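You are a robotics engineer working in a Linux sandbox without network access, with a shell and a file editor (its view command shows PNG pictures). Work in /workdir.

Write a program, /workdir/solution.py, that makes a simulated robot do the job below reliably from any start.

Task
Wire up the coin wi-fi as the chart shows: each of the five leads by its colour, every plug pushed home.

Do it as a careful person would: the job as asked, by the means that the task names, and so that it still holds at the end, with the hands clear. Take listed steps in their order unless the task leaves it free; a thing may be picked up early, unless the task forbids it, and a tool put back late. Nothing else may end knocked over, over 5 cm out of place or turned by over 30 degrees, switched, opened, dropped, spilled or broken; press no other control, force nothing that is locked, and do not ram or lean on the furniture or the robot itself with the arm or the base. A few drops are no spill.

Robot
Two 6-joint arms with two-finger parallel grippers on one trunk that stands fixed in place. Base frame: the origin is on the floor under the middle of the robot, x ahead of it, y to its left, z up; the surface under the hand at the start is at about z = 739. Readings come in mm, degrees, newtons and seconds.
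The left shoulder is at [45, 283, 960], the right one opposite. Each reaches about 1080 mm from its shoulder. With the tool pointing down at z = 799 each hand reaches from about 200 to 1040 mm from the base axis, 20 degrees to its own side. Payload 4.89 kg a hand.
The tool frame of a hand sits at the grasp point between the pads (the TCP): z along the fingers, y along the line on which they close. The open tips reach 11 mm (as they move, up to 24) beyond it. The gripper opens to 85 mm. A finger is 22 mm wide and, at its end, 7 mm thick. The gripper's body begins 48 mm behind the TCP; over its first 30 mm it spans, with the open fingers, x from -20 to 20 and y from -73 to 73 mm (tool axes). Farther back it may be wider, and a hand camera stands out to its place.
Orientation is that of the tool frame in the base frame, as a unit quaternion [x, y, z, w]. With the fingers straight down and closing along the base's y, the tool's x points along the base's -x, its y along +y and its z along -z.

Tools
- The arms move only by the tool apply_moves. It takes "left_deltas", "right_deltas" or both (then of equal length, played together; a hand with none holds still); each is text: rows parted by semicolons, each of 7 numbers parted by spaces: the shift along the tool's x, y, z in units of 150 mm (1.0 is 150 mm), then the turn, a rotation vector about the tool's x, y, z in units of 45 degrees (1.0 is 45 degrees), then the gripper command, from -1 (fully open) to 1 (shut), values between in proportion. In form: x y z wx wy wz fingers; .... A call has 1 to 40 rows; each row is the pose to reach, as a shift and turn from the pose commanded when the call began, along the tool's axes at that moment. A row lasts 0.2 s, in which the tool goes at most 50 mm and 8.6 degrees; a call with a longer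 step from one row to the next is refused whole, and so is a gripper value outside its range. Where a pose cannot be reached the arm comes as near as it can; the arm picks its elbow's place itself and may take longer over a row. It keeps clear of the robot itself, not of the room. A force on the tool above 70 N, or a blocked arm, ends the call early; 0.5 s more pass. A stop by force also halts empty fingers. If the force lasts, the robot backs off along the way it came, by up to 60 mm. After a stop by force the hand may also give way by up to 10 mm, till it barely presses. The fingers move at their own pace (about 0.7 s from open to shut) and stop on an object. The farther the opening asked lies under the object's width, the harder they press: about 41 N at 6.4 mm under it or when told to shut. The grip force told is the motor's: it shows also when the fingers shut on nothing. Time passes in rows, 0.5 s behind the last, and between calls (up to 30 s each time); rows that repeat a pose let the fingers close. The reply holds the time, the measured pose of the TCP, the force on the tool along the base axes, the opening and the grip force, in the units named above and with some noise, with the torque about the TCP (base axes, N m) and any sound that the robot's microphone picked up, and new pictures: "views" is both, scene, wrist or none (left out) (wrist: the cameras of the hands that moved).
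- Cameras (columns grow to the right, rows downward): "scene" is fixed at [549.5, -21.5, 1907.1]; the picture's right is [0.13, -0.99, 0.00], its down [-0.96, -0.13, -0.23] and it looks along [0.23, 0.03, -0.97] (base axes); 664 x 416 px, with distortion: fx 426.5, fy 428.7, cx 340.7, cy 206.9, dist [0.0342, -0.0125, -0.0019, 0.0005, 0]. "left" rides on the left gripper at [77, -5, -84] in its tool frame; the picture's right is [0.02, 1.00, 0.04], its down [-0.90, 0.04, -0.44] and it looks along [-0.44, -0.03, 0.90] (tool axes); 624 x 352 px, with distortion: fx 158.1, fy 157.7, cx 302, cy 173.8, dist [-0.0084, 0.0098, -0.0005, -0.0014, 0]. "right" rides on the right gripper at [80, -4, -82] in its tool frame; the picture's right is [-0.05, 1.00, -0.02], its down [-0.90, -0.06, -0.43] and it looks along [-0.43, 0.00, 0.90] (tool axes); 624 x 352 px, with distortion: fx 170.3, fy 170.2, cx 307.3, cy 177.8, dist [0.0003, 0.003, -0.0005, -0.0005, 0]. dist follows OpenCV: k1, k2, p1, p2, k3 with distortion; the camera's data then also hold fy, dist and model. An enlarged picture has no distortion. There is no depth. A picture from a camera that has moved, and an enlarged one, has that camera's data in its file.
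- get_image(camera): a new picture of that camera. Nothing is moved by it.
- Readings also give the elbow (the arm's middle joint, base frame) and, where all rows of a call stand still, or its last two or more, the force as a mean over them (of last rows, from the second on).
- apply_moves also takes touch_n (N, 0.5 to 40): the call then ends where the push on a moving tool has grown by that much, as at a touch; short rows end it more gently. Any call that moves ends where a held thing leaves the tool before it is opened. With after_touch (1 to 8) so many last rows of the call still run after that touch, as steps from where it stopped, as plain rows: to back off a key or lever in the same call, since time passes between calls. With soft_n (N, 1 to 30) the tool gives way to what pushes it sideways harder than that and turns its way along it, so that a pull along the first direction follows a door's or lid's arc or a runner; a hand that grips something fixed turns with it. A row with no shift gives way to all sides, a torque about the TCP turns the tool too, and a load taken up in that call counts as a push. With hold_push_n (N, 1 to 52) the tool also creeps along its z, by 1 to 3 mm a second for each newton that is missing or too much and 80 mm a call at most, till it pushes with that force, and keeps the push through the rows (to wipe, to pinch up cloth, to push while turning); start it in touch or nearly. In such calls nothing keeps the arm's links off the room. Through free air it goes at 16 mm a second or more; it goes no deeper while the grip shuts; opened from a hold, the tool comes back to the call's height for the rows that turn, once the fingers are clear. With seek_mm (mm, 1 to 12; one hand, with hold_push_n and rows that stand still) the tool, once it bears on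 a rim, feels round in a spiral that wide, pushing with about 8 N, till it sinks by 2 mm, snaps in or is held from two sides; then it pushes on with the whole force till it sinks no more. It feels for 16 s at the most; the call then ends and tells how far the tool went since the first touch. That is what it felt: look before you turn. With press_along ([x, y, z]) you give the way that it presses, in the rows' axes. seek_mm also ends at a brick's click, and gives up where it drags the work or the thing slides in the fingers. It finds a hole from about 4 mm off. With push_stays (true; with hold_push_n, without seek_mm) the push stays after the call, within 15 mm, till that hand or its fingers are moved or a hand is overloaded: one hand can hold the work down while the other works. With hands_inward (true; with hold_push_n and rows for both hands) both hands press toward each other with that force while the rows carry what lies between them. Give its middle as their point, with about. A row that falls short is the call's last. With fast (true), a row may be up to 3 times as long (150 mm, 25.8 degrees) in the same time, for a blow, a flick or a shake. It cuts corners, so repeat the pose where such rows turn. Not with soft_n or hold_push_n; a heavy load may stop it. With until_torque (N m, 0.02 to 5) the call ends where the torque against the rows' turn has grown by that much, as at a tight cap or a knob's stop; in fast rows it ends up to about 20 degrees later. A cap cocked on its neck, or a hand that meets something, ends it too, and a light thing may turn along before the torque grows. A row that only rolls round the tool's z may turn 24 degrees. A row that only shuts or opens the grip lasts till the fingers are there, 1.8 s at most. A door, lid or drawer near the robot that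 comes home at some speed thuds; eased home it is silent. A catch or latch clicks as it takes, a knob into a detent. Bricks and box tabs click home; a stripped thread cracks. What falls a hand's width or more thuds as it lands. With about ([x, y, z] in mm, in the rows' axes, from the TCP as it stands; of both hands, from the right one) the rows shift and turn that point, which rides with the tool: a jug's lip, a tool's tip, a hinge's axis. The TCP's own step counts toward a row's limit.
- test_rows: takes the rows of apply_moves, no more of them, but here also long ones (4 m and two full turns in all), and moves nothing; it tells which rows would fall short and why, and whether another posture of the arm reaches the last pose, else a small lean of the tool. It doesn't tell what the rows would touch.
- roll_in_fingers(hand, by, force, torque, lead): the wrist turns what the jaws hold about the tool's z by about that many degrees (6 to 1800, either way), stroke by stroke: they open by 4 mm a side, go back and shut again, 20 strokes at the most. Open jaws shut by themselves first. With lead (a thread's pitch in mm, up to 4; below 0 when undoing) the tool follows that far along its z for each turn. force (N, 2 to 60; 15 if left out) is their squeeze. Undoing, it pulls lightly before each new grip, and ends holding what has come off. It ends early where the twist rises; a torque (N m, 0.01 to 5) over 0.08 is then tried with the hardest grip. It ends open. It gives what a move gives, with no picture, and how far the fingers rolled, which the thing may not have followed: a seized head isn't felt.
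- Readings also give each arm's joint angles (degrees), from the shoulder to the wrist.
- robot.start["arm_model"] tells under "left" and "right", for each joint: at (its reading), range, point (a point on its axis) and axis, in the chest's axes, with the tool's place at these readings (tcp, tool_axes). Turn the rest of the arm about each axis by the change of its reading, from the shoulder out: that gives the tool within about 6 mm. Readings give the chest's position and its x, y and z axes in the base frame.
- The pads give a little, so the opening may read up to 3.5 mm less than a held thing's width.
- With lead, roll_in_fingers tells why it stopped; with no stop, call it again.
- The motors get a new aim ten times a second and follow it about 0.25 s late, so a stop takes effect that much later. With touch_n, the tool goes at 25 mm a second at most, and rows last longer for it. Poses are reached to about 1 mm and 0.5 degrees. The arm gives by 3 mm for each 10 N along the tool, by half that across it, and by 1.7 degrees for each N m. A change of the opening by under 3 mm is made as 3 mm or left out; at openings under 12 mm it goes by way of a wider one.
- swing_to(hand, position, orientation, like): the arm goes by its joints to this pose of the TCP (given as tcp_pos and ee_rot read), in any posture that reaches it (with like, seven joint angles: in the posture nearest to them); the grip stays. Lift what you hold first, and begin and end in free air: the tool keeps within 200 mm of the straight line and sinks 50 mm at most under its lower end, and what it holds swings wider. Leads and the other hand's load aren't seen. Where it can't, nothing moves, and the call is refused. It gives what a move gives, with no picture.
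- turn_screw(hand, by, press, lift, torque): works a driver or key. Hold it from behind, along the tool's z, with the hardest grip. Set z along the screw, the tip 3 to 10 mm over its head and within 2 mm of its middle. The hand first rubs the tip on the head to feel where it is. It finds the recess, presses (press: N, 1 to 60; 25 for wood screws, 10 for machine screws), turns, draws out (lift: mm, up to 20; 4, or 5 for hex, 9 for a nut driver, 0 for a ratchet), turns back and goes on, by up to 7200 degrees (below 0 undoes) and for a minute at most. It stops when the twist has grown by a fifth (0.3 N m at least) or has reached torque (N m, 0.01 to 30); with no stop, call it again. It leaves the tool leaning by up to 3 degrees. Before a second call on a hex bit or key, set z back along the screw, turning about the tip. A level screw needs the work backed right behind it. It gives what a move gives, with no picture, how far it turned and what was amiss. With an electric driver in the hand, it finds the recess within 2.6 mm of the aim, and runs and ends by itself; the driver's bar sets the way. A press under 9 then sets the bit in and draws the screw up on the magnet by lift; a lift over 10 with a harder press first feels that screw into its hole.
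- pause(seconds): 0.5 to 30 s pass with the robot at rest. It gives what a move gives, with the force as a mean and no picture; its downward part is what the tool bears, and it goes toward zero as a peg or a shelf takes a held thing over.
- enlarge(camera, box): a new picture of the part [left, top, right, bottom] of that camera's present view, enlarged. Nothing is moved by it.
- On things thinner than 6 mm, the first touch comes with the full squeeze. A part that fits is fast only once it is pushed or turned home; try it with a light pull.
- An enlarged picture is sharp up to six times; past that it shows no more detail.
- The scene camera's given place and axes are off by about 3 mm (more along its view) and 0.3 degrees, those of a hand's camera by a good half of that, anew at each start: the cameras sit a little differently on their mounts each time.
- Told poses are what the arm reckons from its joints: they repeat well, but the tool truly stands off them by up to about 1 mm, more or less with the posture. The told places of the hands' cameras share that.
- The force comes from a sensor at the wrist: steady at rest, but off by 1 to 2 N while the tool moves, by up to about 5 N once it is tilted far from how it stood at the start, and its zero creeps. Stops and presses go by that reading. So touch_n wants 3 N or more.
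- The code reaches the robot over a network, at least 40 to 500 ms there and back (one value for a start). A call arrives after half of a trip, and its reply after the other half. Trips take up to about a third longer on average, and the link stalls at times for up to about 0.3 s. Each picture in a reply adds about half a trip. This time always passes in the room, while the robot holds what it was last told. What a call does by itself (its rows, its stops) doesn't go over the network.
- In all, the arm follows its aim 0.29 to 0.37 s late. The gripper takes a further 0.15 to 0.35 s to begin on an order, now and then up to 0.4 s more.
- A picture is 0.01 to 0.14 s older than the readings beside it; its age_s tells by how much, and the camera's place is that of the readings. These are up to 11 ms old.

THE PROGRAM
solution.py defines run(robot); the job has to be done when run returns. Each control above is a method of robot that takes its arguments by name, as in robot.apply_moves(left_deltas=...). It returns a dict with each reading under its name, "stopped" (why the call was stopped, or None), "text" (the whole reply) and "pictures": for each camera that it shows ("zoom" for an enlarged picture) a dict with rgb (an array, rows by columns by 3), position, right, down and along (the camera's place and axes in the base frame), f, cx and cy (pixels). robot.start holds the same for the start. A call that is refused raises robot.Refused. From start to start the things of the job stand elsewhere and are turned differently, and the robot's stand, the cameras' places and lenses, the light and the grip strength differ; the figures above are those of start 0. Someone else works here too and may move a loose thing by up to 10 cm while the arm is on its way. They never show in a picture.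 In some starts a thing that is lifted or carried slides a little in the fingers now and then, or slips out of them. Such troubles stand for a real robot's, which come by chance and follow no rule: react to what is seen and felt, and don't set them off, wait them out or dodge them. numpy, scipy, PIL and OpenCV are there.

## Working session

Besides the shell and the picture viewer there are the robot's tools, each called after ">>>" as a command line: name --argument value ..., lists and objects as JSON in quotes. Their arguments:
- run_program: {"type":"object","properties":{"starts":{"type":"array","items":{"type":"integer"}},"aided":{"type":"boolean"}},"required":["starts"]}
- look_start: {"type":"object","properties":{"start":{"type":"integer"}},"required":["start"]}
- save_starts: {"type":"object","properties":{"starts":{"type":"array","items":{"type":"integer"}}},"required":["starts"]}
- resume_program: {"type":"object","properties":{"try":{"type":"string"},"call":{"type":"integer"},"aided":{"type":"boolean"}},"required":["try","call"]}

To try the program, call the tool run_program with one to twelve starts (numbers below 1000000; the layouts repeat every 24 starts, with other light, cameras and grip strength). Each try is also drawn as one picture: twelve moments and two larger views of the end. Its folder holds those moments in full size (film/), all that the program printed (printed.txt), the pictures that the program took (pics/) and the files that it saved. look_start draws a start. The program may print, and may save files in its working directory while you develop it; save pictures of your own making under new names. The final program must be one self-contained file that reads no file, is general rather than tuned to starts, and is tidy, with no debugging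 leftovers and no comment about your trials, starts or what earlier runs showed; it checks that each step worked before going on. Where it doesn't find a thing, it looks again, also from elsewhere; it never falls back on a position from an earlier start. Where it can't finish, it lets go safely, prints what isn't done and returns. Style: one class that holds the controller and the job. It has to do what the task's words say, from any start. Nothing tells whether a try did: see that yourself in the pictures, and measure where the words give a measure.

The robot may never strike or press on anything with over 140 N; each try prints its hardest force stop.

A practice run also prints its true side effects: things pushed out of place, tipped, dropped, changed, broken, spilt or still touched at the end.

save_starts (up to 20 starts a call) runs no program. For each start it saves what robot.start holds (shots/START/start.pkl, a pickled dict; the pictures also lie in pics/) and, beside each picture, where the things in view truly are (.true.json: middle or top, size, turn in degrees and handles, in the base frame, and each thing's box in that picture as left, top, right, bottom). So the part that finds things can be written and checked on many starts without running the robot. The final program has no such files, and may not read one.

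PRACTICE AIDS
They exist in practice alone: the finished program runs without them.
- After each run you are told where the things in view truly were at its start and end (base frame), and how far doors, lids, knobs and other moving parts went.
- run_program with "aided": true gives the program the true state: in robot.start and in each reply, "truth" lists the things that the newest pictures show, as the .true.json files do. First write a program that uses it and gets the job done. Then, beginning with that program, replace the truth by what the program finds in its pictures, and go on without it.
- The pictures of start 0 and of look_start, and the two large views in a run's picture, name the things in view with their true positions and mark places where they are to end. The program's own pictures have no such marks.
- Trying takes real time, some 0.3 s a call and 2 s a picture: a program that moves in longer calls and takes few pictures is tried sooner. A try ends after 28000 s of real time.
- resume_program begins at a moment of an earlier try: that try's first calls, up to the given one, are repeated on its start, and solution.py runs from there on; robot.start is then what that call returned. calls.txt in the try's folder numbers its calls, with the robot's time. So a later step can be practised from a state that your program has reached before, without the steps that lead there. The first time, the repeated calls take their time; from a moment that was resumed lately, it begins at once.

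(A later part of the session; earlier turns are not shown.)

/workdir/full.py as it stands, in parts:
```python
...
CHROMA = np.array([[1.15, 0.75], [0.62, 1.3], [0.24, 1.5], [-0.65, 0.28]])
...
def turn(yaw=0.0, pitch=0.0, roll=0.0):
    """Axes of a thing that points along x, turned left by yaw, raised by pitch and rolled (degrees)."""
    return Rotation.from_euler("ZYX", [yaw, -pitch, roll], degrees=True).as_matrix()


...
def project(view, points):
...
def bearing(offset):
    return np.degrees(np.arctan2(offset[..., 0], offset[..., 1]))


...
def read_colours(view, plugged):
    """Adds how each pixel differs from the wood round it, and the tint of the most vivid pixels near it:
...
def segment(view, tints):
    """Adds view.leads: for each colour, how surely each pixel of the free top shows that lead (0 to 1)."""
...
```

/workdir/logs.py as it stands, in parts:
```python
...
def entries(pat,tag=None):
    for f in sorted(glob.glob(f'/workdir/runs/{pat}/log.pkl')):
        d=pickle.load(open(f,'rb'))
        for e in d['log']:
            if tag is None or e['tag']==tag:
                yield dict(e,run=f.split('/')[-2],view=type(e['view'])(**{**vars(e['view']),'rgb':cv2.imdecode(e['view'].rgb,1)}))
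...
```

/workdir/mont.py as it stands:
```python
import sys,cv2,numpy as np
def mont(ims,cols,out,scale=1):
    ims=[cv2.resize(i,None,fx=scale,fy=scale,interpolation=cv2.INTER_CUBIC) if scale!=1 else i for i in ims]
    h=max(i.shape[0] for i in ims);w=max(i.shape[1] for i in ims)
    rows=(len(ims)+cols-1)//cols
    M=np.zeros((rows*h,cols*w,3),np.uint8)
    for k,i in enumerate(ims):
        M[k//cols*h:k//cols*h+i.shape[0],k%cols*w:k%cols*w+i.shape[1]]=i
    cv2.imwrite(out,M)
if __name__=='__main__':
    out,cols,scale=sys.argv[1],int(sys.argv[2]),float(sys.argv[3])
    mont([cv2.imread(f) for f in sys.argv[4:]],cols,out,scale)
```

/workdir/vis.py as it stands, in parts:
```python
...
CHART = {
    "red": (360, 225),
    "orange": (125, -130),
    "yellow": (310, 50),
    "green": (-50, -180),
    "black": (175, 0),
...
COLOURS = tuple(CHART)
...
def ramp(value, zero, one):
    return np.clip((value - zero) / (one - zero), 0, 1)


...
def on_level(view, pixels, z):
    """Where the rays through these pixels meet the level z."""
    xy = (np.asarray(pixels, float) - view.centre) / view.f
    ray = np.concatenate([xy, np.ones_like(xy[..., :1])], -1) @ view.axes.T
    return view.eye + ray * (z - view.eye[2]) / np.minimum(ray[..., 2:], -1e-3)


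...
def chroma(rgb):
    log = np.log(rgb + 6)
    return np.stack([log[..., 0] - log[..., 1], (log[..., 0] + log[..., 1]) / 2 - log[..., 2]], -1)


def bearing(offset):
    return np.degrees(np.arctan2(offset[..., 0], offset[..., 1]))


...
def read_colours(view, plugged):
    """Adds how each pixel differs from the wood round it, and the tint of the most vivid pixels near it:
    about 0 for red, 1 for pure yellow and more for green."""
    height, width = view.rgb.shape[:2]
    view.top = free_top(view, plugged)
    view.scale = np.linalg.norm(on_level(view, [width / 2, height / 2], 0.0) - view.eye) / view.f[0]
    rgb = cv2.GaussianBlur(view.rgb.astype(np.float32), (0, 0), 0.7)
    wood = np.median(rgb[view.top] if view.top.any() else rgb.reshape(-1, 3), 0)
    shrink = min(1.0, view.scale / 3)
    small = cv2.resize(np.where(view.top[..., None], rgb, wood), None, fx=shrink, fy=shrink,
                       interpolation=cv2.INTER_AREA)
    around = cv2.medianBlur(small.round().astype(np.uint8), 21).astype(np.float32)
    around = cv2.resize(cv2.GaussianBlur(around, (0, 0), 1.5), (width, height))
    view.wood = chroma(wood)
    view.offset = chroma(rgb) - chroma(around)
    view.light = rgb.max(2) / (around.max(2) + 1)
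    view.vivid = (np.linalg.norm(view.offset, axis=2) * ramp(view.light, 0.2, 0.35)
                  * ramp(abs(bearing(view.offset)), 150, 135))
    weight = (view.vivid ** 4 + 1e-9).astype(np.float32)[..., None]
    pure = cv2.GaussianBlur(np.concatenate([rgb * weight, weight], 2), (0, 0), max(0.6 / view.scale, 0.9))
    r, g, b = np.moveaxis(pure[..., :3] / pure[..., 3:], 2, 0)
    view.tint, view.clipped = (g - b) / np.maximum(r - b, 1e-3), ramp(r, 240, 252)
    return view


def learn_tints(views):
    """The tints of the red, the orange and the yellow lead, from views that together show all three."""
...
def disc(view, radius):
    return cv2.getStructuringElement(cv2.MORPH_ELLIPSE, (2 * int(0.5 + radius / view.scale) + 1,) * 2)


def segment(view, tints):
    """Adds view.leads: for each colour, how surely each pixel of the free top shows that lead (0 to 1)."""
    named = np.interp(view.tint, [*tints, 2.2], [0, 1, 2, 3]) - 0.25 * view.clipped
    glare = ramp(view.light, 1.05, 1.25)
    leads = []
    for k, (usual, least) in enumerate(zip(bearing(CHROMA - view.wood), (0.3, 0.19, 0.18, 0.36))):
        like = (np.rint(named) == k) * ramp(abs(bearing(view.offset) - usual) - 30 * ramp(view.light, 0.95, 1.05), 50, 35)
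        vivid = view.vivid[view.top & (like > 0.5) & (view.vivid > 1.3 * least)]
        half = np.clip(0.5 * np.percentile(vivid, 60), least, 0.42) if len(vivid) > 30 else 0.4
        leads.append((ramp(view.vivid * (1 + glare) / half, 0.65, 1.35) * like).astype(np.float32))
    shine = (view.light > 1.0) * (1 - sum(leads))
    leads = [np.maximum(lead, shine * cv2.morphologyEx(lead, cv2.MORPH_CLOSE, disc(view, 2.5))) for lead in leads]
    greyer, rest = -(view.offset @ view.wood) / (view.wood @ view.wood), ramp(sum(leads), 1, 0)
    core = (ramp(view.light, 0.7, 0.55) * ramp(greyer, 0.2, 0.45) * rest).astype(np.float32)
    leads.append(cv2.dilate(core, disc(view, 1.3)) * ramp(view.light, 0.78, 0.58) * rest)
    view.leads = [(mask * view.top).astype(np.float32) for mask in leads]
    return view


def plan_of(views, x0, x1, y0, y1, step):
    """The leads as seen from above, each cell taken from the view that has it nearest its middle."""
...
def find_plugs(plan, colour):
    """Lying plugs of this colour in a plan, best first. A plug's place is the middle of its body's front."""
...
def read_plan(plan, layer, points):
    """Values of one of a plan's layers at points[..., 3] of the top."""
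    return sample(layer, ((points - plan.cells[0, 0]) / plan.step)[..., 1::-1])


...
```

```bash
cd /workdir && sed -n 421,900p job.py; cat dev.py; cat build.py
```

```text
        return plan.leads[[self.ends_in(colour) == 2 for colour in COLOURS]].sum(0)

    def free_spot(self, plug, fingers, behind, near):
        """A clear place for a plug that the fingers hold this far behind its front, within its cord's length."""
        plan, own, loops = self.plan, COLOURS.index(plug.colour), self.loops(self.plan)
        taken = np.minimum(plan.leads.sum(0) - plan.leads[own] + 0.2 * ~plan.seen, 1).astype(np.float32)
        anchors = [np.array([-60, y, 6]) for y in CHART[plug.colour] if y in self.plugged]

        def cost(spot):
            held = spot - behind * AHEAD
            way = held - fingers
            swept = clutter(plan, loops, fingers, bearing(way[1::-1]), (0, np.hypot(*way[:2]) + 10), (0.5, 16))
            return (clutter(plan, taken, spot, 0, (-40, 20), (0.5, 24))
                    + 0.3 * clutter(plan, taken, spot, 0, (-60, 30), (24, 40)) + 3 * swept * (fingers[2] < 30)
                    + np.linalg.norm(spot - near) + 0.3 * abs(spot[1] - plug.socket) + 10 * max(-265 - held[0], 0)
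                    + sum(20 * max(np.linalg.norm(held - anchor) + behind - CORD + 15, 0) for anchor in anchors)
                    + 400 * ramp(np.linalg.norm(spot - plug.place), 45, 25))

        return min(grid(np.arange(-200, -55, 12), near[1] + np.arange(-150, 151, 15), [6]).reshape(-1, 3), key=cost)

    def tow_grasps(self, hand, plug, plan):
        """The places on a plug's rear and its cord where the fingers can take it, the clearest first."""
        kind, ahead = KIND[plug.colour], turn(plug.yaw)[:, 0]
        places = [(behind, plug.place - behind * ahead, plug.yaw, kind.width) for behind in (22, 33)]
        places += [(44 + 5 * k, point, yaw, 5.0) for k, (point, yaw) in enumerate(trace_cord(plan, plug, 160))][1:-3]
        leads, own, loops = plan.leads.sum(0), plan.leads[COLOURS.index(plug.colour)], self.loops(self.plan)
        grasps = []
        for behind, point, heading, width in places:
            heading = (heading + 180) % 360 - 180
            flip = 180 * np.sign(heading) * (abs(heading) > 105)
            area = (clutter(plan, leads, point, heading, (-14, 15), (width / 2 + 3, width / 2 + 17))
                    + clutter(plan, leads - own, point, heading, (-14, 15), (0.5, width / 2 + 3))
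                    + 0.3 * clutter(self.plan, loops, point, heading, (-65, 0), (0.5, 16)))
            for tilt in (0, 12):
                position, axes = grasp_pose(point, heading - flip, tilt)
                if self.reach(hand, position, axes) > 12 and clearance(position, axes, width + 14, self.obstacles()) > 4:
                    grasps.append(Record(cost=area + 0.25 * behind + tilt, behind=behind, point=point,
                                         heading=heading, flip=flip, tilt=tilt, opening=width + 14))
                    break
        return sorted(grasps, key=lambda grasp: grasp.cost)

    def tow(self, hand, plug, plan):
        """Draws a plug that can't be taken where it lies to a clear place, by its rear or by its cord."""
        grasps = self.tow_grasps(hand, plug, plan)
        if not grasps:
            return False
        grasp = grasps[2 * max(self.failures(plug) - 1, 0) % len(grasps)]
        yaw, last_yaw = grasp.heading - grasp.flip, -grasp.flip / 2
        gap = self.pinch(hand, *grasp_pose(grasp.point, yaw, grasp.tilt), grasp.opening)
        caught = gap is not None and gap > 1.5
        if caught:
            self.tows[plug.colour] += 1
            spot = self.free_spot(plug, grasp.point, grasp.behind, plug.place - 65 * turn(plug.yaw)[:, 0])
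            out, end = grasp.point - 25 * turn(grasp.heading)[:, 0] * (not grasp.flip), spot - grasp.behind * AHEAD
            for point, heading, height in ((out, yaw, 8), (end + 20 * AHEAD, last_yaw, 12), (end, last_yaw, 5)):
                start = self.pose(hand)[0]
                position, axes = grasp_pose(point, heading, grasp.tilt)
                if not self.go(hand, position + height * UP, axes, step=5, touch_n=5):
                    back = (start - self.pose(hand)[0]) * [1, 1, 0]
                    self.shift(hand, back * min(1, 20 / (np.linalg.norm(back) + 1)), step=5, touch_n=8)
                    break
        self.let_go(hand)
        return caught

    def put_down(self, hand, plug, held):
        """Lays the held plug on a clear place of the top."""
        position, axes = self.pose(hand)
        spot = self.free_spot(plug, position, 39, (position + axes @ held.front) * [1, 1, 0] - 90 * AHEAD)
        axes = tool_axes(0, held.tilt)
        position = spot - axes @ held.front
        self.go(hand, position + 65 * UP, axes, step=10, touch_n=8)
        self.shift(hand, (position[2] - 4 - self.pose(hand)[0][2]) * UP, step=3, touch_n=4)
        self.let_go(hand)

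    def holds(self, hand, colour):
        return abs(self.state[hand + "_grip_width"] - KIND[colour].width) < 1.5

    def true_up(self, hand, error):
        """Corrects the place of a hand's camera, and all that it measured, across the fingers."""
        origin, frame = self.frames[hand]
        self.frames[hand] = origin - error * frame[:, 1], frame
        self.cameras[hand].eye = self.cameras[hand].eye - error * LEFT

    def check_hold(self, hand, plug, held):
        """Shows the held plug to the camera in front of its socket; gives the hold, or None if it won't do."""
        stop = np.array([-85, plug.socket, 72])
        if not (self.go(hand, stop - tool_axes() @ held.front, tool_axes(), step=10, touch_n=8, rest=1)
                and self.holds(hand, plug.colour)):
            return None
        view, mount = self.zoom(hand, stop - 18 * AHEAD, 0.16), self.cameras[hand]
        view.eye, view.axes = mount.eye, mount.axes
        seen = fit_held(view, plug.colour, held)
        if seen.score < 0.3:
            return held
        if seen.score > 0.5:
            self.true_up(hand, 0.7 * seen.front[1])
            seen.front[1] *= 0.3
        home = self.home_pose(plug.socket, seen)
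        return seen if clearance(*home, 22, WALLS) > 0 and self.reach(hand, *home) > 3 else None

    def ease_off(self, hand):
        """Gives way to the force on the tool."""
        self.shift(hand, self.force(hand) * [0.3, 0.15, 0.15], step=3.0)

    def gap(self, hand, held):
        """How far the held plug should be from home."""
        position, axes = self.pose(hand)
        return -(position + axes @ held.front)[0]

    def push(self, hand, held, rim):
        """Pushes the held plug, harder step by step, till it snaps home, slides in the fingers or shows that it
        is stuck on the socket's rim, at that gap. Tells whether it snapped."""
        for _ in range(14):
            force, gap = self.force(hand), self.gap(hand, held)
            if "snap" in str(self.state["heard"]) or -force[0] > (12 if gap > rim else 48) or gap < -5:
                break
            self.shift(hand, 2.5 * AHEAD + force * [0, 0.12, 0.15], step=1.0)
        snapped = "snap" in str(self.state["heard"])
        if snapped:
            self.shift(hand, 0.7 * AHEAD)
        self.ease_off(hand)
        return snapped

    def in_socket(self, hand):
        """Whether the held plug's nose is held from both sides."""
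        forces = []
        for by in (2, -4, 2):
            self.shift(hand, by * LEFT, step=2)
            forces.append(self.force(hand)[1])
        return forces[1] - forces[0] > 7

    def feel_for_socket(self, hand, held, nose):
        axes = tool_axes(0, held.tilt)
        self.play(hand, np.zeros((3, 6)), hold_push_n=9, seek_mm=4, press_along=list(axes[0]),
                  about=list(held.front + nose * axes[0]))
        self.aim[hand] = self.measured(hand)

    def push_anew(self, hand, socket, held):
        """Takes the plug that stands in a socket with a fresh grip and pushes; tells whether it snapped."""
        position, axes = self.home_pose(socket, held)
        self.grip(hand, KIND[SOCKETS[socket]].width + 12)
        if not self.go(hand, position - 5 * AHEAD, axes, step=5, touch_n=5):
            return False
        self.grip(hand, 0)
        fresh = Record(front=held.front + 2 * axes[0], tilt=held.tilt)
        return self.holds(hand, SOCKETS[socket]) and self.push(hand, fresh, np.inf)

    def resists_pull(self, hand, held):
        """Draws the held plug back lightly; tells whether it is fast in its socket."""
        self.ease_off(hand)
        fast = not self.shift(hand, -5 * AHEAD, step=0.3, touch_n=3) and self.gap(hand, held) < 4
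        self.ease_off(hand)
        return fast

    def push_home(self, hand, plug, held):
        """Feels the held plug into its socket and pushes it home; backs off and tells so if that fails."""
        nose = KIND[plug.colour].nose
        home, axes = self.home_pose(plug.socket, held)
        before = home - (nose + 5) * AHEAD
        if (self.go(hand, before + [-10, 0, 22], axes, step=10, touch_n=10)
                and self.go(hand, before, axes, step=5, touch_n=8, rest=1) and self.holds(hand, plug.colour)):
            self.shift(hand, before - self.pose(hand)[0])
            self.shift(hand, home - before, step=1.0, touch_n=3.5)
            rim = max(self.gap(hand, held) - 1.5, nose - 4)
            if self.push(hand, held, rim):
                return True
            if not self.in_socket(hand):
                self.feel_for_socket(hand, held, nose)
                if self.push(hand, held, rim):
                    return True
            elif self.gap(hand, held) > rim - 1 and self.push(hand, held, np.inf):
                return True
            if self.in_socket(hand) and (self.push_anew(hand, plug.socket, held) or self.resists_pull(hand, held)):
                return True
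        self.shift(hand, -20 * AHEAD, step=3, touch_n=15)
        return False

    def fetch(self, plug):
        """Takes one loose plug to its socket, or at least to a place where it can be taken."""
        def spare(hand):
            grasp = self.plug_grasp(hand, plug)
            return 1000 + min(grasp.spare, 150) - 4 * grasp.tilt if grasp else self.reach(hand, plug.place, tool_axes())

        hand = max(SIDE, key=lambda hand: spare(hand) + 0.01 * self.reach(hand, plug.place, tool_axes()))
        plug, plan = self.look_closely(hand, plug)
        if plug is None:
            return False
        grasp, width = self.plug_grasp(hand, plug), KIND[plug.colour].width
        openings = [width + more for more in (18, 14, 10)
                    if in_the_way(plan, plug, width + more).sum() < 15 + 15 * self.tows[plug.colour] ** 2]
        if grasp is None or not openings or self.failures(plug) % 3 == 2:
            return self.tow(hand, plug, plan)
        if self.pinch(hand, grasp.position, grasp.axes, openings[0]) is None or not self.holds(hand, plug.colour):
            self.let_go(hand)
            return False
        position, axes = self.pose(hand)
        held = Record(front=(plug.place - position) @ axes * [1, 0, 1], tilt=grasp.tilt)
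        self.go(hand, position - 70 * axes[:, 2], axes, step=10, touch_n=8)
        for _ in range(2):
            seen = self.check_hold(hand, plug, held)
            if seen is None:
                break
            held = seen
            if self.push_home(hand, plug, held):
                self.plugged[plug.socket] = hand, held
                self.let_go(hand)
                return True
        self.put_down(hand, plug, held)
        return False

    def press_on(self, socket):
        """Pushes a socket's plug home once more; False if the fingers find no plug there."""
        hand, held = self.plugged[socket]
        position, axes = self.home_pose(socket, held)
        self.park(OTHER[hand])
        self.go(hand, position - 130 * axes[:, 2], axes)
        self.push_anew(hand, socket, held)
        there = self.state[hand + "_grip_width"] > 6
        self.let_go(hand)
        return there

    def inspect_plugs(self):
        """The sockets whose plug is missing or stands out farther than its neighbours."""
        doubtful = []
        for group in np.array_split(sorted(SOCKETS), 3)[::1 if "left" in self.parked else -1]:
            spot = np.array([-30, group.mean(), SOCKET_Z])
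            view = self.look_at(self.hand_for(spot), spot, 340, 10, 0.5, off_axis=5)
            gaps = np.full(len(group), 30.0)
            if view is not None:
                segment(read_colours(view, ()), self.tints)
                gaps = np.array([gap_shown(view, socket) for socket in group])
            doubtful += group[gaps > min(np.median(gaps) + 1.8, 5)].tolist()
        return doubtful

    def wire(self):
        """Plugs in lead after lead till all ten plugs are seen or felt to be home."""
        for hand in SIDE:
            self.park(hand)
        if not self.locate_row():
            return
        misses = 0
        for _ in range(40):
            plugs = self.survey(misses // 2 % 3)
            plug = next_plug(self.plan, plugs, self.plugged) if plugs else None
            if plug and self.fetch(plug):
                misses = 0
            else:
                misses += 1
                self.setbacks += [(plug.colour, plug.place)] if plug else []
            if len(self.plugged) == len(SOCKETS):
                for socket in self.inspect_plugs():
                    if not self.press_on(socket):
                        del self.plugged[socket]
            if len(self.plugged) == len(SOCKETS) or misses > 11:
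                break

    def finish(self):
        """Lets go, takes the hands clear and tells what isn't done."""
        for hand in SIDE:
            if self.opening[hand] == 0:
                self.let_go(hand)
            self.park(hand)
        for socket, colour in SOCKETS.items():
            if socket not in self.plugged:
                unit = next(name for name, (y0, y1, _, _) in UNITS.items() if y0 < socket < y1)
                print(f"Not done: the {colour} lead is not plugged into the {unit} unit.")


def run(robot):
    wiring = Wiring(robot)
    try:
        wiring.wire()
    except robot.Refused as refusal:
        print(f"Stopped, as the robot refused a call: {refusal}")
    wiring.finish()


# ---- development logging ----
import pickle, time, traceback, inspect
_LOG = []
_F = open("log.txt", "w")
def _say(*a):
    print(*a, file=_F, flush=True)
def _fmt(v):
    if isinstance(v, Record):
        return "{" + " ".join(f"{k}={_fmt(x)}" for k, x in vars(v).items() if k not in ("axes", "rgb", "cells", "leads", "seen", "offset", "top", "light")) + "}" if not hasattr(v, "cells") and not hasattr(v, "rgb") else "<v>"
    if isinstance(v, np.ndarray):
        return str(np.round(v, 1).tolist()) if v.size <= 5 else "M"
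    if isinstance(v, (float, np.floating)):
        return f"{v:.2f}"
    if isinstance(v, (list, tuple)):
        return "[" + ", ".join(_fmt(x) for x in v) + "]"
    return str(v)
class _Tap:
    def __init__(s, r):
        s.r, s.start, s.Refused, s.n, s.last = r, r.start, r.Refused, 0, None
    def __getattr__(s, name):
        def call(**k):
            s.n += 1
            s.last = getattr(s.r, name)(**k)
            return s.last
        return call
class _Dev(Wiring):
    depth = 0
    def truth(self, who):
        T = self.robot.last.get("truth") or []
        T = T["things"] if isinstance(T, dict) else T
        o, A = self.frames[who]
        yaw = np.degrees(np.arctan2(A[1, 0], A[0, 0]))
        return [dict(colour=t["name"].split()[0], centre=(np.array(t["centre"]) - o) @ A, yaw=(t["yaw"] + 90 - yaw + 180) % 360 - 180, tilt=t["tilt"], z=t["foot_top_z"]) for t in T if "plug" in t["name"]]
    def zoom(self, name, point, scale):
        v = super().zoom(name, point, scale)
        stack = [f.function for f in inspect.stack(0) if f.function not in ("zoom", "wrapped", "look_at", "<listcomp>", "top_views")]
        fr = [f for f in inspect.stack(0) if f.function in ("check_hold", "look_closely")]
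        extra = {k: Record(**vars(x)) for k, x in fr[0].frame.f_locals.items() if k in ("plug", "held")} if fr else {}
        _LOG.append(dict(tag=stack[0], name=name, call=self.robot.n, view=Record(**vars(v)), truth=self.truth(name), point=point, plugged=set(self.plugged), tints=self.tints,
                         pose=None if name == "scene" else self.pose(name), mount=None if name == "scene" else Record(**{**vars(self.cameras[name]), "rgb": None}), **extra))
        _say("  " * self.depth + f"#{self.robot.n} zoom {name} {stack[0]}")
        return v
    def play(self, hand, rows, **o):
        ok = super().play(hand, rows, **o)
        r = self.state
        p, A = self.pose(hand)
        e = Rotation.from_matrix(A @ np.diag([-1., 1, -1])).as_euler("ZYX", degrees=True) * [1, -1, 1]
        _say("  " * self.depth + f"#{self.robot.n} {hand[0]} t={r['t']:.0f} p={_fmt(p)} ypr={_fmt(e)} F={_fmt(self.force(hand))} w={r[hand + '_grip_width']}", r.get("heard") or "", (r["stopped"] or "")[:110].replace("stopped in ", "").replace("the force on the tool changed by as much as was asked", "TOUCH").split(";")[0], "SEEK" if "seek_mm" in o else "")
        return ok
def _wrap(name):
    f = getattr(Wiring, name)
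    def wrapped(self, *a, **k):
        _say("  " * self.depth + f"> {name} {_fmt(a)} {k or ''}")
        self.depth += 1
        try:
            r = f(self, *a, **k)
        finally:
            self.depth -= 1
        _say("  " * self.depth + f"< {name} {_fmt(r) if name != 'survey' else ' '.join(f'{p.colour[0]}{p.socket}({p.place[0]:.0f},{p.place[1]:.0f},{p.yaw:.0f},{p.score:.2f})' for p in r)}")
        return r
    setattr(_Dev, name, wrapped)
for _n in "locate_row survey look_closely pinch tow put_down check_hold push_home fetch inspect_plugs free_spot roll_over press_on resists_pull push_anew in_socket withdraw".split():
    if hasattr(Wiring, _n):
        _wrap(_n)
_lh = gap_shown
def gap_shown(view, socket):
    r = _lh(view, socket)
    _say(f"    home? {socket} {r:.1f}, True")
    return r
def run(robot):
    w = _Dev(_Tap(robot))
    try:
        w.wire()
        w.finish()
    except Exception:
        _say(traceback.format_exc()); print(traceback.format_exc()[-300:])
    finally:
        _say("frames", {k: (v[0].round(1).tolist(), round(float(np.degrees(np.arctan2(v[1][1, 0], v[1][0, 0]))), 2)) for k, v in w.frames.items()})
        for e in _LOG:
            e["view"].rgb = cv2.imencode(".jpg", e["view"].rgb, [cv2.IMWRITE_JPEG_QUALITY, 97, cv2.IMWRITE_JPEG_SAMPLING_FACTOR, cv2.IMWRITE_JPEG_SAMPLING_FACTOR_444])[1]
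        pickle.dump(dict(log=_LOG, frames=w.frames), open("log.pkl", "wb"))
        print("plugged", len(w.plugged), "setbacks", len(w.setbacks))
import sys
s=open('/workdir/vis.py').read()+'\n\n'+open('/workdir/job.py').read()
open('/workdir/full.py','w').write(s)
if 'final' not in sys.argv: s+=open('/workdir/dev.py').read()
open('/workdir/solution.py','w').write(s)
```

```bash
cd /workdir && cat show.py logs.py; grep -n "zoom\|< survey" runs/013_start26/log.txt | tail -60; ls runs/013_start26
```

```text
"""show.py run:call[,x,y] ... : picture and segmentation of logged zooms (with x,y: a crop from above)"""
from logs import *
from full import *
import sys
ims=[]
for a in sys.argv[1:]:
    run,c=a.split(':');c=[float(x) for x in c.split(',')]
    e=next(e for e in entries(run) if e['call']>=c[0]);v=e['view']
    if e['tag']=='check_hold':
        v.eye,v.axes=e['mount'].eye,e['mount'].axes;col=e['plug'].colour;f=fit_held(v,col,e['held']);print(a,f.front.round(1),f.tilt,round(f.score,2),e['held'].front.round(1),e['held'].tilt,[t['tilt'] for t in e['truth'] if t['colour']==col])
        s=v.rgb.copy()
        for part in plug_parts(KIND[col]): cv2.polylines(s,[(cv2.convexHull(project(v,part@tool_axes(0,f.tilt)+f.front).astype(np.float32))*8).astype(np.int32)],True,(0,255,255),1,cv2.LINE_AA,3)
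        pair=[x[36:316,172:452] for x in(v.rgb,s)]
    else:
        v=segment(read_colours(v,e['plugged'] if e['tag']!='inspect_plugs' else ()),e['tints'] if e['tints'] is not None else TINTS);s=paint(v.leads);s[~v.top]=70
        if len(c)==1: c+=[*(e['plug'].place[:2]-[40,0] if 'plug' in e else e['point'][:2]),110]
        r=c[3] if len(c)>3 else 70;k=np.linspace(-r,r,280)
        px=project(v,grid(c[1]-k,c[2]-k,[6])[:,:,0]);pair=[sample(x.astype(np.float32),px).astype(np.uint8) for x in(v.rgb,s)]
    ims+=[x[:,:,::-1].copy() for x in pair];cv2.putText(ims[-1],f"{run[4:]} #{e['call']}",(3,14),0,0.5,(255,255,255),1)
mont(ims,min(len(ims),6),'v/a.png',0.9)
import pickle,glob,cv2,numpy as np
from mont import mont
np.set_printoptions(suppress=True,precision=1,linewidth=220)
def entries(pat,tag=None):
    for f in sorted(glob.glob(f'/workdir/runs/{pat}/log.pkl')):
        d=pickle.load(open(f,'rb'))
        for e in d['log']:
            if tag is None or e['tag']==tag:
                yield dict(e,run=f.split('/')[-2],view=type(e['view'])(**{**vars(e['view']),'rgb':cv2.imdecode(e['view'].rgb,1)}))
PAL=np.array([[255,0,0],[255,140,0],[255,255,0],[0,200,0],[80,80,255]],np.float32)
def paint(leads): return np.clip(np.tensordot(np.array(leads),PAL,(0,0)),0,255).astype(np.uint8)
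645:< survey 
648:  #406 zoom left survey
650:  #408 zoom left survey
655:  #411 zoom right survey
656:< survey 
661:  #413 zoom scene survey
662:  #414 zoom scene survey
663:  #415 zoom scene survey
664:  #416 zoom scene survey
665:< survey y50(-31,324,-8,0.27)
669:    #418 zoom left look_closely
676:  #420 zoom scene survey
677:  #421 zoom scene survey
678:  #422 zoom scene survey
679:  #423 zoom scene survey
680:< survey y50(-31,324,-8,0.27)
684:    #425 zoom left look_closely
689:  #427 zoom left survey
691:  #429 zoom left survey
696:  #432 zoom right survey
698:  #434 zoom right survey
699:< survey y50(-13,313,-8,0.32)
706:    #437 zoom left look_closely
711:  #439 zoom left survey
713:  #441 zoom left survey
718:  #444 zoom right survey
720:  #446 zoom right survey
721:< survey y50(-12,316,0,0.31)
728:    #449 zoom left look_closely
733:  #451 zoom left survey
735:  #453 zoom left survey
740:  #456 zoom right survey
741:< survey 
744:  #458 zoom right survey
746:  #460 zoom right survey
751:  #463 zoom left survey
752:< survey 
757:  #465 zoom scene survey
758:  #466 zoom scene survey
759:  #467 zoom scene survey
760:  #468 zoom scene survey
761:< survey y50(-31,324,-8,0.26)
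765:    #470 zoom left look_closely
772:  #472 zoom scene survey
773:  #473 zoom scene survey
774:  #474 zoom scene survey
775:  #475 zoom scene survey
776:< survey y50(-31,324,-8,0.27)
780:    #477 zoom left look_closely
785:  #479 zoom left survey
787:  #481 zoom left survey
792:  #484 zoom right survey
794:  #486 zoom right survey
795:< survey y50(-13,313,-8,0.28)
802:    #489 zoom left look_closely
807:  #491 zoom left survey
809:  #493 zoom left survey
814:  #496 zoom right survey
816:  #498 zoom right survey
817:< survey 
calls.txt
film
film.png
log.pkl
log.txt
pics
printed.txt
solution.py
```

```bash
cd /workdir && python show.py 013_start26:408,-150,178,110 013_start26:415,-150,178,110 013_start26:429,-150,178,110; grep -n "< survey" runs/013_start26/log.txt | head -20
```

```text
39:< survey r225(-69,374,-22,0.94) r360(-16,490,-8,0.96) o-130(-51,-134,-22,0.97) o125(-65,-76,-38,0.98) y310(-111,307,-15,0.93) g-180(-43,-170,30,0.91) g-50(-103,-73,22,0.92) b0(-59,56,0,0.87) b175(-41,121,-8,0.84)
88:< survey r225(-71,373,-22,0.93) r360(-17,489,-8,0.94) o-130(-50,-136,-22,0.96) o125(-65,-76,-38,0.98) y50(-145,174,-30,0.56) y310(-112,305,-15,0.93) g-180(-43,-170,30,0.91) g-50(-103,-73,22,0.93) b0(-57,47,-15,0.92)
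136:< survey r225(-68,371,-22,0.93) r360(-17,489,-8,0.93) o-130(-51,-134,-22,0.98) o125(-65,-75,-38,0.98) y50(-150,178,-30,0.47) y310(-111,305,-15,0.94) g-50(-102,-70,15,0.91) b0(-58,49,-15,0.88)
185:< survey r225(-68,371,-22,0.93) r360(-17,489,-8,0.94) o-130(-51,-134,-22,0.98) o125(-65,-75,-38,0.96) y310(-112,305,-15,0.95) g-50(-100,-70,15,0.90)
235:< survey r225(-71,373,-22,0.93) r360(-17,489,-8,0.95) o-130(-51,-134,-22,0.98) o125(-65,-75,-38,0.89) y310(-112,305,-15,0.95)
285:< survey r225(-69,371,-22,0.94) r360(-16,487,-8,0.93) o125(-57,-70,-22,0.96) y310(-111,304,-15,0.93)
324:< survey r225(-69,371,-22,0.94) r360(-16,487,-8,0.94) o125(-98,-90,0,0.79) y310(-112,305,-15,0.93)
370:< survey r225(-68,371,-22,0.93) r360(-14,487,-8,0.93) o125(-82,-37,8,0.98) y310(-112,305,-15,0.94)
409:< survey r225(-68,371,-22,0.93) r360(-17,489,-8,0.93) o125(-115,-135,0,0.84) y310(-112,305,-15,0.95)
448:< survey r225(-71,373,-22,0.94) r360(-17,489,-8,0.95) o125(-164,-113,38,0.67) y310(-111,305,-15,0.94)
496:< survey r225(-68,371,-22,0.94) r360(-14,487,-8,0.93) o125(-162,-117,30,0.54)
547:< survey r360(-56,453,45,0.93) o125(-164,-113,38,0.86)
598:< survey o125(-164,-113,38,0.81) y50(-143,166,-52,0.32)
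645:< survey 
656:< survey 
665:< survey y50(-31,324,-8,0.27)
680:< survey y50(-31,324,-8,0.27)
699:< survey y50(-13,313,-8,0.32)
721:< survey y50(-12,316,0,0.31)
741:< survey 
```

View /workdir/v/a.png

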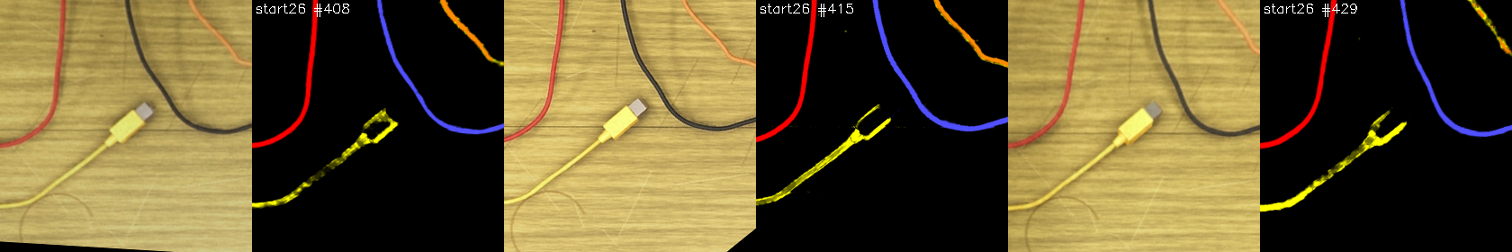

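```bash
cd /workdir && cat > t20.py <<'E'
from logs import *
from full import *
np.set_printoptions(precision=2)
for e in entries('013_start26'):
    if e['call'] in (408,415,429):
        v=segment(read_colours(e['view'],e['plugged']),e['tints'])
        t=[t for t in e['truth'] if t['colour']=='yellow' and t['centre'][2]<20][0]
        print(e['call'],t,'tints',e['tints'],'wood',v.wood,np.median(v.rgb[v.top],0),'usual',bearing(CHROMA-v.wood))
        A=turn(t['yaw'])
        for b in range(-12,13,3):
            px=project(v,t['centre']+A@[-4,b,5]).round().astype(int)
            i=(px[1],px[0])
            print(b,v.rgb[i],v.offset[i],round(float(bearing(v.offset[i]))),'light %.2f vivid %.2f tint %.2f y %.2f'%(v.light[i],v.vivid[i],v.tint[i],v.leads[2][i]))
E
python t20.py; cat t11.py
```

```text
408 {'colour': 'yellow', 'centre': array([-150.75,  178.94,    5.44]), 'yaw': np.float64(-49.32708057225116), 'tilt': 90, 'z': [734.0, 746.0]} tints [0.14 0.44 0.69] wood [0.12 0.61] [184. 162.  91.] usual [  82.5    36.17    7.79 -113.5 ]
-12 [159 134  72] [0.05 0.1 ] 28 light 0.85 vivid 0.11 tint 0.73 y 0.00
-9 [206 178  70] [0.02 0.3 ] 3 light 1.13 vivid 0.30 tint 0.77 y 1.00
-6 [226 226 118] [-0.11  0.03] -76 light 1.24 vivid 0.12 tint 0.95 y 0.16
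-3 [227 231 118] [-0.13  0.03] -78 light 1.26 vivid 0.13 tint 1.03 y 0.00
0 [224 227 112] [-0.13  0.04] -71 light 1.25 vivid 0.13 tint 1.02 y 0.10
3 [225 227 114] [-0.12  0.04] -73 light 1.25 vivid 0.13 tint 1.01 y 0.10
6 [187 178  81] [-0.06  0.14] -24 light 1.02 vivid 0.15 tint 0.85 y 0.43
9 [136 113  63] [0.04 0.02] 64 light 0.75 vivid 0.05 tint 0.77 y 0.00
12 [152 130  72] [0.04 0.02] 67 light 0.83 vivid 0.04 tint 0.72 y 0.00
415 {'colour': 'yellow', 'centre': array([-150.1 ,  180.24,    6.34]), 'yaw': np.float64(-49.32708057225116), 'tilt': 90, 'z': [734.0, 746.0]} tints [0.14 0.44 0.69] wood [0.13 0.62] [206. 180. 102.] usual [  82.56   35.59    7.02 -113.33]
-12 [198 170  93] [0.02 0.03] 32 light 0.99 vivid 0.03 tint 0.73 y 0.00
-9 [195 168  94] [0.02 0.01] 46 light 0.95 vivid 0.02 tint 0.72 y 0.00
-6 [140 115  59] [0.04 0.04] 40 light 0.73 vivid 0.06 tint 0.69 y 0.00
-3 [196 155  70] [0.09 0.31] 17 light 0.93 vivid 0.32 tint 0.71 y 1.00
0 [254 255 139] [-0.13 -0.01] -94 light 1.24 vivid 0.13 tint 0.85 y 0.00
3 [254 255 137] [-0.14 -0.02] -97 light 1.25 vivid 0.14 tint 1.01 y 0.00
6 [252 254 135] [-0.14 -0.01] -94 light 1.24 vivid 0.14 tint 1.02 y 0.00
9 [246 247 131] [-0.14 -0.01] -94 light 1.22 vivid 0.14 tint 1.01 y 0.00
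12 [254 252 128] [-0.12  0.02] -78 light 1.23 vivid 0.12 tint 0.90 y 0.00
429 {'colour': 'yellow', 'centre': array([-150.75,  178.94,    5.44]), 'yaw': np.float64(-49.32708057225116), 'tilt': 90, 'z': [734.0, 746.0]} tints [0.14 0.44 0.69] wood [0.13 0.67] [196. 172.  91.] usual [  85.55   38.15    7.87 -116.72]
-12 [146 120  50] [0.07 0.21] 18 light 0.79 vivid 0.22 tint 0.71 y 0.85
-9 [238 210  85] [-0.02  0.24] -4 light 1.22 vivid 0.24 tint 0.77 y 1.00
-6 [254 251 123] [-0.12  0.01] -87 light 1.30 vivid 0.12 tint 0.97 y 0.00
-3 [250 248 123] [-0.13  0.  ] -89 light 1.29 vivid 0.13 tint 1.00 y 0.00
0 [247 247 117] [-0.13  0.03] -76 light 1.27 vivid 0.14 tint 1.00 y 0.00
3 [242 241 113] [-0.12  0.05] -70 light 1.26 vivid 0.13 tint 0.99 y 0.14
6 [204 189  86] [-0.06  0.12] -26 light 1.02 vivid 0.13 tint 0.83 y 0.69
9 [159 135  63] [0.03 0.11] 17 light 0.81 vivid 0.11 tint 0.77 y 0.00
12 [193 168  88] [ 0.01 -0.  ] 92 light 0.97 vivid 0.01 tint 0.74 y 0.00
from logs import *
from full import *
import sys,collections,itertools
def judge(e,V,plan,lim):
    out=[]
    for c in COLOURS:
        T=[t for t in e['truth'] if t['colour']==c and t['centre'][2]<30]
        seen=[on_level(v,project(v,t['centre']),6.) for t in T for v in V[:1]]
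        P=find_plugs(plan,c);used=set()
        for p in P:
            cen=p.place-turn(p.yaw)[:,0]*14.5
            k=[i for i,t in enumerate(T) if np.linalg.norm(seen[i]-cen)<lim and i not in used and abs((p.yaw-t['yaw']+180)%360-180)<35]
            if k: used.add(k[0])
            out.append((c[0],p.score,bool(k),cen.round()))
        for i,t in enumerate(T):
            if i not in used and read_plan(plan,cv2.erode(plan.seen.astype(np.float32),np.ones((int(24/plan.step),)*2)),t['centre'][None])[0]>.5: out.append((c[0],0,True,t['centre'].round()))
    return out
TT={}
def report(name,e,V,plan,lim):
    bad=[f"{'T' if ok else 'F'}{c}{s:.2f}@{p[0]:.0f},{p[1]:.0f}" for c,s,ok,p in judge(e,V,plan,lim) if (ok and s<0.6) or (not ok and s>0.4)]
    if bad: print(name,*bad)
if sys.argv[1]=='007':
  for f in sorted(glob.glob('runs/007_*/log.pkl')):
    d=pickle.load(open(f,'rb'));T=[t for t in d['truth'] if 'plug' in t['name']]
    z=np.median([t['centre'][2] for t in T])-6
    q,_=find_row(make_view(d['log'][0]['pic']),z);o=np.r_[q[:2],z];A=turn(q[2])
    V=[read_colours(make_view(e['pic'],o,A),[]) for e in d['log'] if e['tag']==sys.argv[2]];tt=learn_tints(V);V=[segment(v,tt) for v in V];print(f[9:16],(tt*100).round())
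    T=[dict(colour=t['name'].split()[0],centre=(np.array(t['centre'])-o)@A,yaw=t['yaw']+90-q[2]) for t in T]
    report(f[9:16],dict(truth=T),V,plan_of(V,-300,90,-480,640,1.5),22)
  sys.exit()
for (run,tag,name),g in itertools.groupby(entries(sys.argv[1]),key=lambda e:(e['run'],e['tag'],e['name'])):
    g=list(g)
    if tag=='survey' and name=='scene':
        g=g[:4]
        if run in TT and len(sys.argv)>2 and g[0]['call']*7%10>=10*float(sys.argv[2]): continue
        V=[read_colours(e['view'],e['plugged']) for e in g];TT.setdefault(run,learn_tints(V));V=[segment(v,TT[run]) for v in V];plan=plan_of(V,-300,90,-480,640,1.5)
        T={(t['colour'],tuple(t['centre'].round(-1))):t for e in g for t in e['truth']};e=dict(g[0],truth=list(T.values()));lim=22
    elif tag=='look_closely':
        e=g[0];V=[segment(read_colours(e['view'],e['plugged']),TT[run])];x,y=e['plug'].place[:2];plan=plan_of(V,x-70,x+50,y-60,y+60,1.0);lim=10
    else: continue
    report(f"{run[4:]} {name[0]} {e['call']}",e,V,plan,lim)
```

```bash
cd /workdir && cp vis.py vis_013.py && cp job.py job_013.py && cat > t21.py <<'E'
"""plug finder over logged views: t21.py pattern share"""
from logs import *
import sys,importlib
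M=importlib.import_module(sys.argv[3] if len(sys.argv)>3 else 'full');globals().update({k:v for k,v in vars(M).items() if not k.startswith('__')})
def judge(e,V,plan,lim):
    out=[]
    for c in COLOURS:
        if all(y in e['plugged'] for y in CHART[c]): continue
        T=[t for t in e['truth'] if t['colour']==c and t['centre'][2]<30]
        seen=[on_level(v,project(v,t['centre']),6.) for t in T for v in V[:1]]
        P=find_plugs(plan,c);used=set()
        for p in P:
            cen=p.place-turn(p.yaw)[:,0]*14.5
            k=[i for i,t in enumerate(T) if np.linalg.norm(seen[i]-cen)<lim and i not in used and abs((p.yaw-t['yaw']+180)%360-180)<35]
            if k: used.add(k[0])
            inside=read_plan(plan,cv2.erode(plan.seen.astype(np.float32),np.ones((int(36/plan.step),)*2),borderValue=0),cen[None])[0]>.5
            if inside or not k: out.append((c[0],p.score,bool(k),cen.round()))
        for i,t in enumerate(T):
            if i not in used and read_plan(plan,cv2.erode(plan.seen.astype(np.float32),np.ones((int(36/plan.step),)*2),borderValue=0),t['centre'][None])[0]>.5: out.append((c[0],0,True,t['centre'].round()))
    return out
share=float(sys.argv[2]);TT={};stat={}
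for f in sorted(glob.glob(f'runs/{sys.argv[1]}/log.pkl')):
    run=f.split('/')[1];E=list(entries(run));tt=next((e['tints'] for e in E if e.get('tints') is not None),None)
    if tt is None: tt=learn_tints([read_colours(e['view'],e['plugged']) for e in [e for e in E if e['tag']=='survey'][:4]])
    R=[];bad=[]
    for e in E:
        if e['tag'] not in('survey','look_closely') or e['call']*37%100>=100*share: continue
        V=[segment(read_colours(e['view'],e['plugged']),tt)]
        if e['tag']=='survey': y=e['point'][1];plan=plan_of(V,-300,90,y-260,y+260,1.5);lim=22
        else: x,y=e['plug'].place[:2];plan=plan_of(V,x-80,x+60,y-70,y+70,1.0);lim=10
        J=judge(e,V,plan,lim);R+=J
        bad+=[f"#{e['call']}{'T' if ok else 'F'}{c}{s:.2f}@{p[0]:.0f},{p[1]:.0f}" for c,s,ok,p in J if (ok and s<0.55) or (not ok and s>0.45)]
    print(run,' '.join(f"{c}{np.mean([s for k,s,ok,_ in R if ok and k==c] or [0]):.2f}" for c in 'roygb'),len(bad),*bad[:5],flush=True)
E
python build.py; cp full.py old.py
python - <<'E'
s=open('/workdir/vis.py').read()
s=s.replace('''    view.tint, view.clipped = (g - b) / np.maximum(r - b, 1e-3), ramp(r, 240, 252)
''','''    view.tint, view.clipped = tint_of(pure), ramp(pure[..., 0], 240, 252)
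    view.lemon = (ramp(tint_of(rgb) - np.maximum(tint_of(around), 0.74), 0.1, 0.18) * ramp(tint_of(rgb), 1.3, 1.15)
                  * ramp(chroma(rgb)[..., 1], 0.3, 0.42) * ramp(rgb[..., 1] / (around[..., 1] + 1), 1.08, 1.2))
''')
s=s.replace('''    r, g, b = np.moveaxis(pure[..., :3] / pure[..., 3:], 2, 0)
''','''    pure = pure[..., :3] / pure[..., 3:]
''')
s=s.replace('''def bearing(offset):''','''def tint_of(rgb):
    """About 0 for red, 1 for pure yellow and more for green."""
    return (rgb[..., 1] - rgb[..., 2]) / np.maximum(rgb[..., 0] - rgb[..., 2], 1e-3)


def bearing(offset):''')
s=s.replace('''    """Adds how each pixel differs from the wood round it, and the tint of the most vivid pixels near it:
    about 0 for red, 1 for pure yellow and more for green."""''','''    """Adds how each pixel differs from the wood round it, the tint of the most vivid pixels near it, and
    whether it has the pale lemon colour of yellow plastic in a sheen."""''')
s=s.replace('''    shine = (view.light > 1.0)''','''    leads[2] = np.maximum(leads[2], view.lemon * (1 - cv2.dilate(leads[1], disc(view, 2.5))))
    shine = (view.light > 1.0)''')
open('/workdir/vis.py','w').write(s)
E
python build.py; ls runs; (python t21.py '01[123]_*' 0.25 old > o1.txt &  python t21.py '01[123]_*' 0.25 > o2.txt; wait); paste -d'\n' o1.txt o2.txt
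```

```text
003_start0
004_start0
005_start0
006_start0
007_start25
007_start27
007_start29
007_start30
007_start31
007_start32
007_start34
007_start38
007_start40
007_start42
007_start44
007_start45
009_start0
010_start25
010_start27
010_start29
010_start30
010_start32
010_start42
011_start25
011_start30
011_start32
011_start34
012_start26
012_start28
012_start31
012_start33
012_start35
012_start36
013_start26
013_start33
013_start37
013_start38
013_start39
013_start40
011_start25 r0.00 o0.95 y0.00 g0.93 b0.87 19 #230Fo0.68@-94,-47 #406Fo0.65@-20,-124 #457Fo0.61@-18,-121 #460Fo0.67@-18,-148 #468Fo0.48@-18,-127
011_start25 r0.00 o0.95 y0.00 g0.93 b0.87 19 #230Fo0.68@-94,-47 #406Fo0.65@-20,-124 #457Fo0.61@-18,-121 #460Fo0.67@-18,-148 #468Fo0.48@-18,-127
011_start30 r0.92 o0.94 y0.99 g0.89 b0.67 19 #22Fo0.51@-180,-102 #152Fo0.51@-42,-152 #214Fo0.51@-42,-152 #295Fo0.54@-42,-150 #419Fo0.79@-20,-151
011_start30 r0.92 o0.94 y0.99 g0.89 b0.67 19 #22Fo0.51@-180,-102 #152Fo0.51@-42,-152 #214Fo0.51@-42,-152 #295Fo0.54@-42,-150 #419Fo0.79@-20,-151
011_start32 r0.94 o0.00 y0.62 g0.95 b0.87 44 #119Ty0.00@-89,309 #419Fr0.54@-20,236 #438Fr0.61@-20,210 #438Fr0.58@-20,356 #441Fr0.59@-18,227
011_start32 r0.94 o0.00 y0.87 g0.95 b0.87 43 #419Fr0.54@-20,236 #438Fr0.61@-20,210 #438Fr0.58@-20,356 #441Fr0.59@-18,227 #546Fr0.55@-20,236
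011_start34 r0.92 o0.93 y0.97 g0.93 b0.87 3 #141Fy0.58@-69,57 #211Fy0.49@-60,54 #279Fb0.61@-49,181
011_start34 r0.92 o0.93 y0.97 g0.93 b0.87 3 #141Fy0.58@-69,57 #211Fy0.49@-60,54 #279Fb0.61@-49,181
012_start26 r0.95 o0.96 y0.50 g0.91 b0.86 7 #87Ty0.52@-161,184 #87Ty0.39@-128,299 #119Ty0.47@-161,184 #119Ty0.33@-128,299 #346Ty0.00@-150,178
012_start26 r0.95 o0.96 y0.81 g0.91 b0.86 1 #119Ty0.55@-161,184
012_start28 r0.90 o0.97 y0.98 g0.92 b0.92 2 #303Fb0.77@-140,111 #303Fb0.47@-173,90
012_start28 r0.90 o0.97 y0.99 g0.92 b0.92 2 #303Fb0.77@-140,111 #303Fb0.47@-173,90
012_start31 r0.96 o0.95 y0.97 g0.95 b0.84 2 #179Fo0.47@-175,-106 #268Fo0.46@-175,-106
012_start31 r0.96 o0.95 y0.97 g0.95 b0.84 2 #179Fo0.47@-175,-106 #268Fo0.46@-175,-106
012_start33 r0.85 o0.97 y0.97 g0.93 b0.97 4 #57Fo0.58@-143,49 #57Fo0.45@-107,45 #57Fb0.69@-109,45 #152Fb0.53@-112,57
012_start33 r0.85 o0.97 y0.97 g0.93 b0.97 4 #57Fo0.58@-143,49 #57Fo0.45@-107,45 #57Fb0.69@-109,45 #152Fb0.53@-112,57
012_start35 r0.91 o0.96 y0.99 g0.93 b0.92 6 #22Fo0.47@-112,-40 #22Fb0.57@-164,-1 #179Fo0.46@-120,-36 #179Fb0.56@-174,3 #257Fo0.48@-120,-36
012_start35 r0.91 o0.96 y0.99 g0.93 b0.92 6 #22Fo0.47@-112,-40 #22Fb0.57@-164,-1 #179Fo0.46@-120,-36 #179Fb0.56@-174,3 #257Fo0.48@-120,-36
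012_start36 r0.91 o0.98 y0.95 g0.89 b0.94 1 #84Fb0.56@-69,186
012_start36 r0.91 o0.98 y0.95 g0.89 b0.94 1 #84Fb0.56@-69,186
013_start26 r0.94 o0.89 y0.42 g0.92 b0.00 11 #119Ty0.33@-129,301 #119Ty0.00@-154,185 #230Fo0.56@-123,-158 #230Ty0.39@-128,301 #230Ty0.00@-154,186
013_start26 r0.94 o0.89 y0.87 g0.92 b0.00 1 #230Fo0.56@-123,-158
013_start33 r0.84 o0.96 y0.95 g0.92 b0.92 3 #57Fo0.58@-143,49 #57Fb0.71@-109,45 #214Fo0.45@-42,128
013_start33 r0.84 o0.96 y0.95 g0.92 b0.92 3 #57Fo0.58@-143,49 #57Fb0.71@-109,45 #214Fo0.45@-42,128
013_start37 r0.00 o0.98 y0.00 g0.87 b0.99 2 #149Fb0.45@-229,-63 #246Fo0.46@-132,-154
013_start37 r0.00 o0.98 y0.00 g0.87 b0.99 2 #149Fb0.45@-229,-63 #246Fo0.46@-132,-154
013_start38 r0.89 o0.98 y0.94 g0.93 b0.91 1 #87Fo0.57@-100,118
013_start38 r0.89 o0.98 y0.94 g0.93 b0.91 1 #87Fo0.57@-100,118
013_start39 r0.95 o0.95 y0.99 g0.93 b0.82 1 #292Fb0.45@-187,-34
013_start39 r0.95 o0.95 y0.99 g0.93 b0.82 1 #292Fb0.45@-187,-34
013_start40 r0.91 o0.96 y0.97 g0.94 b0.98 1 #52Fo0.59@-141,191
013_start40 r0.91 o0.96 y0.97 g0.94 b0.98 1 #52Fo0.59@-141,191
```

```bash
cd /workdir && python show.py 012_start28:303,-140,111 012_start33:57,-120,45 013_start38:87,-100,118 013_start40:52,-141,191 012_start26:119,-161,184 012_start35:179,-150,-10
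```

```text
(no output)
```

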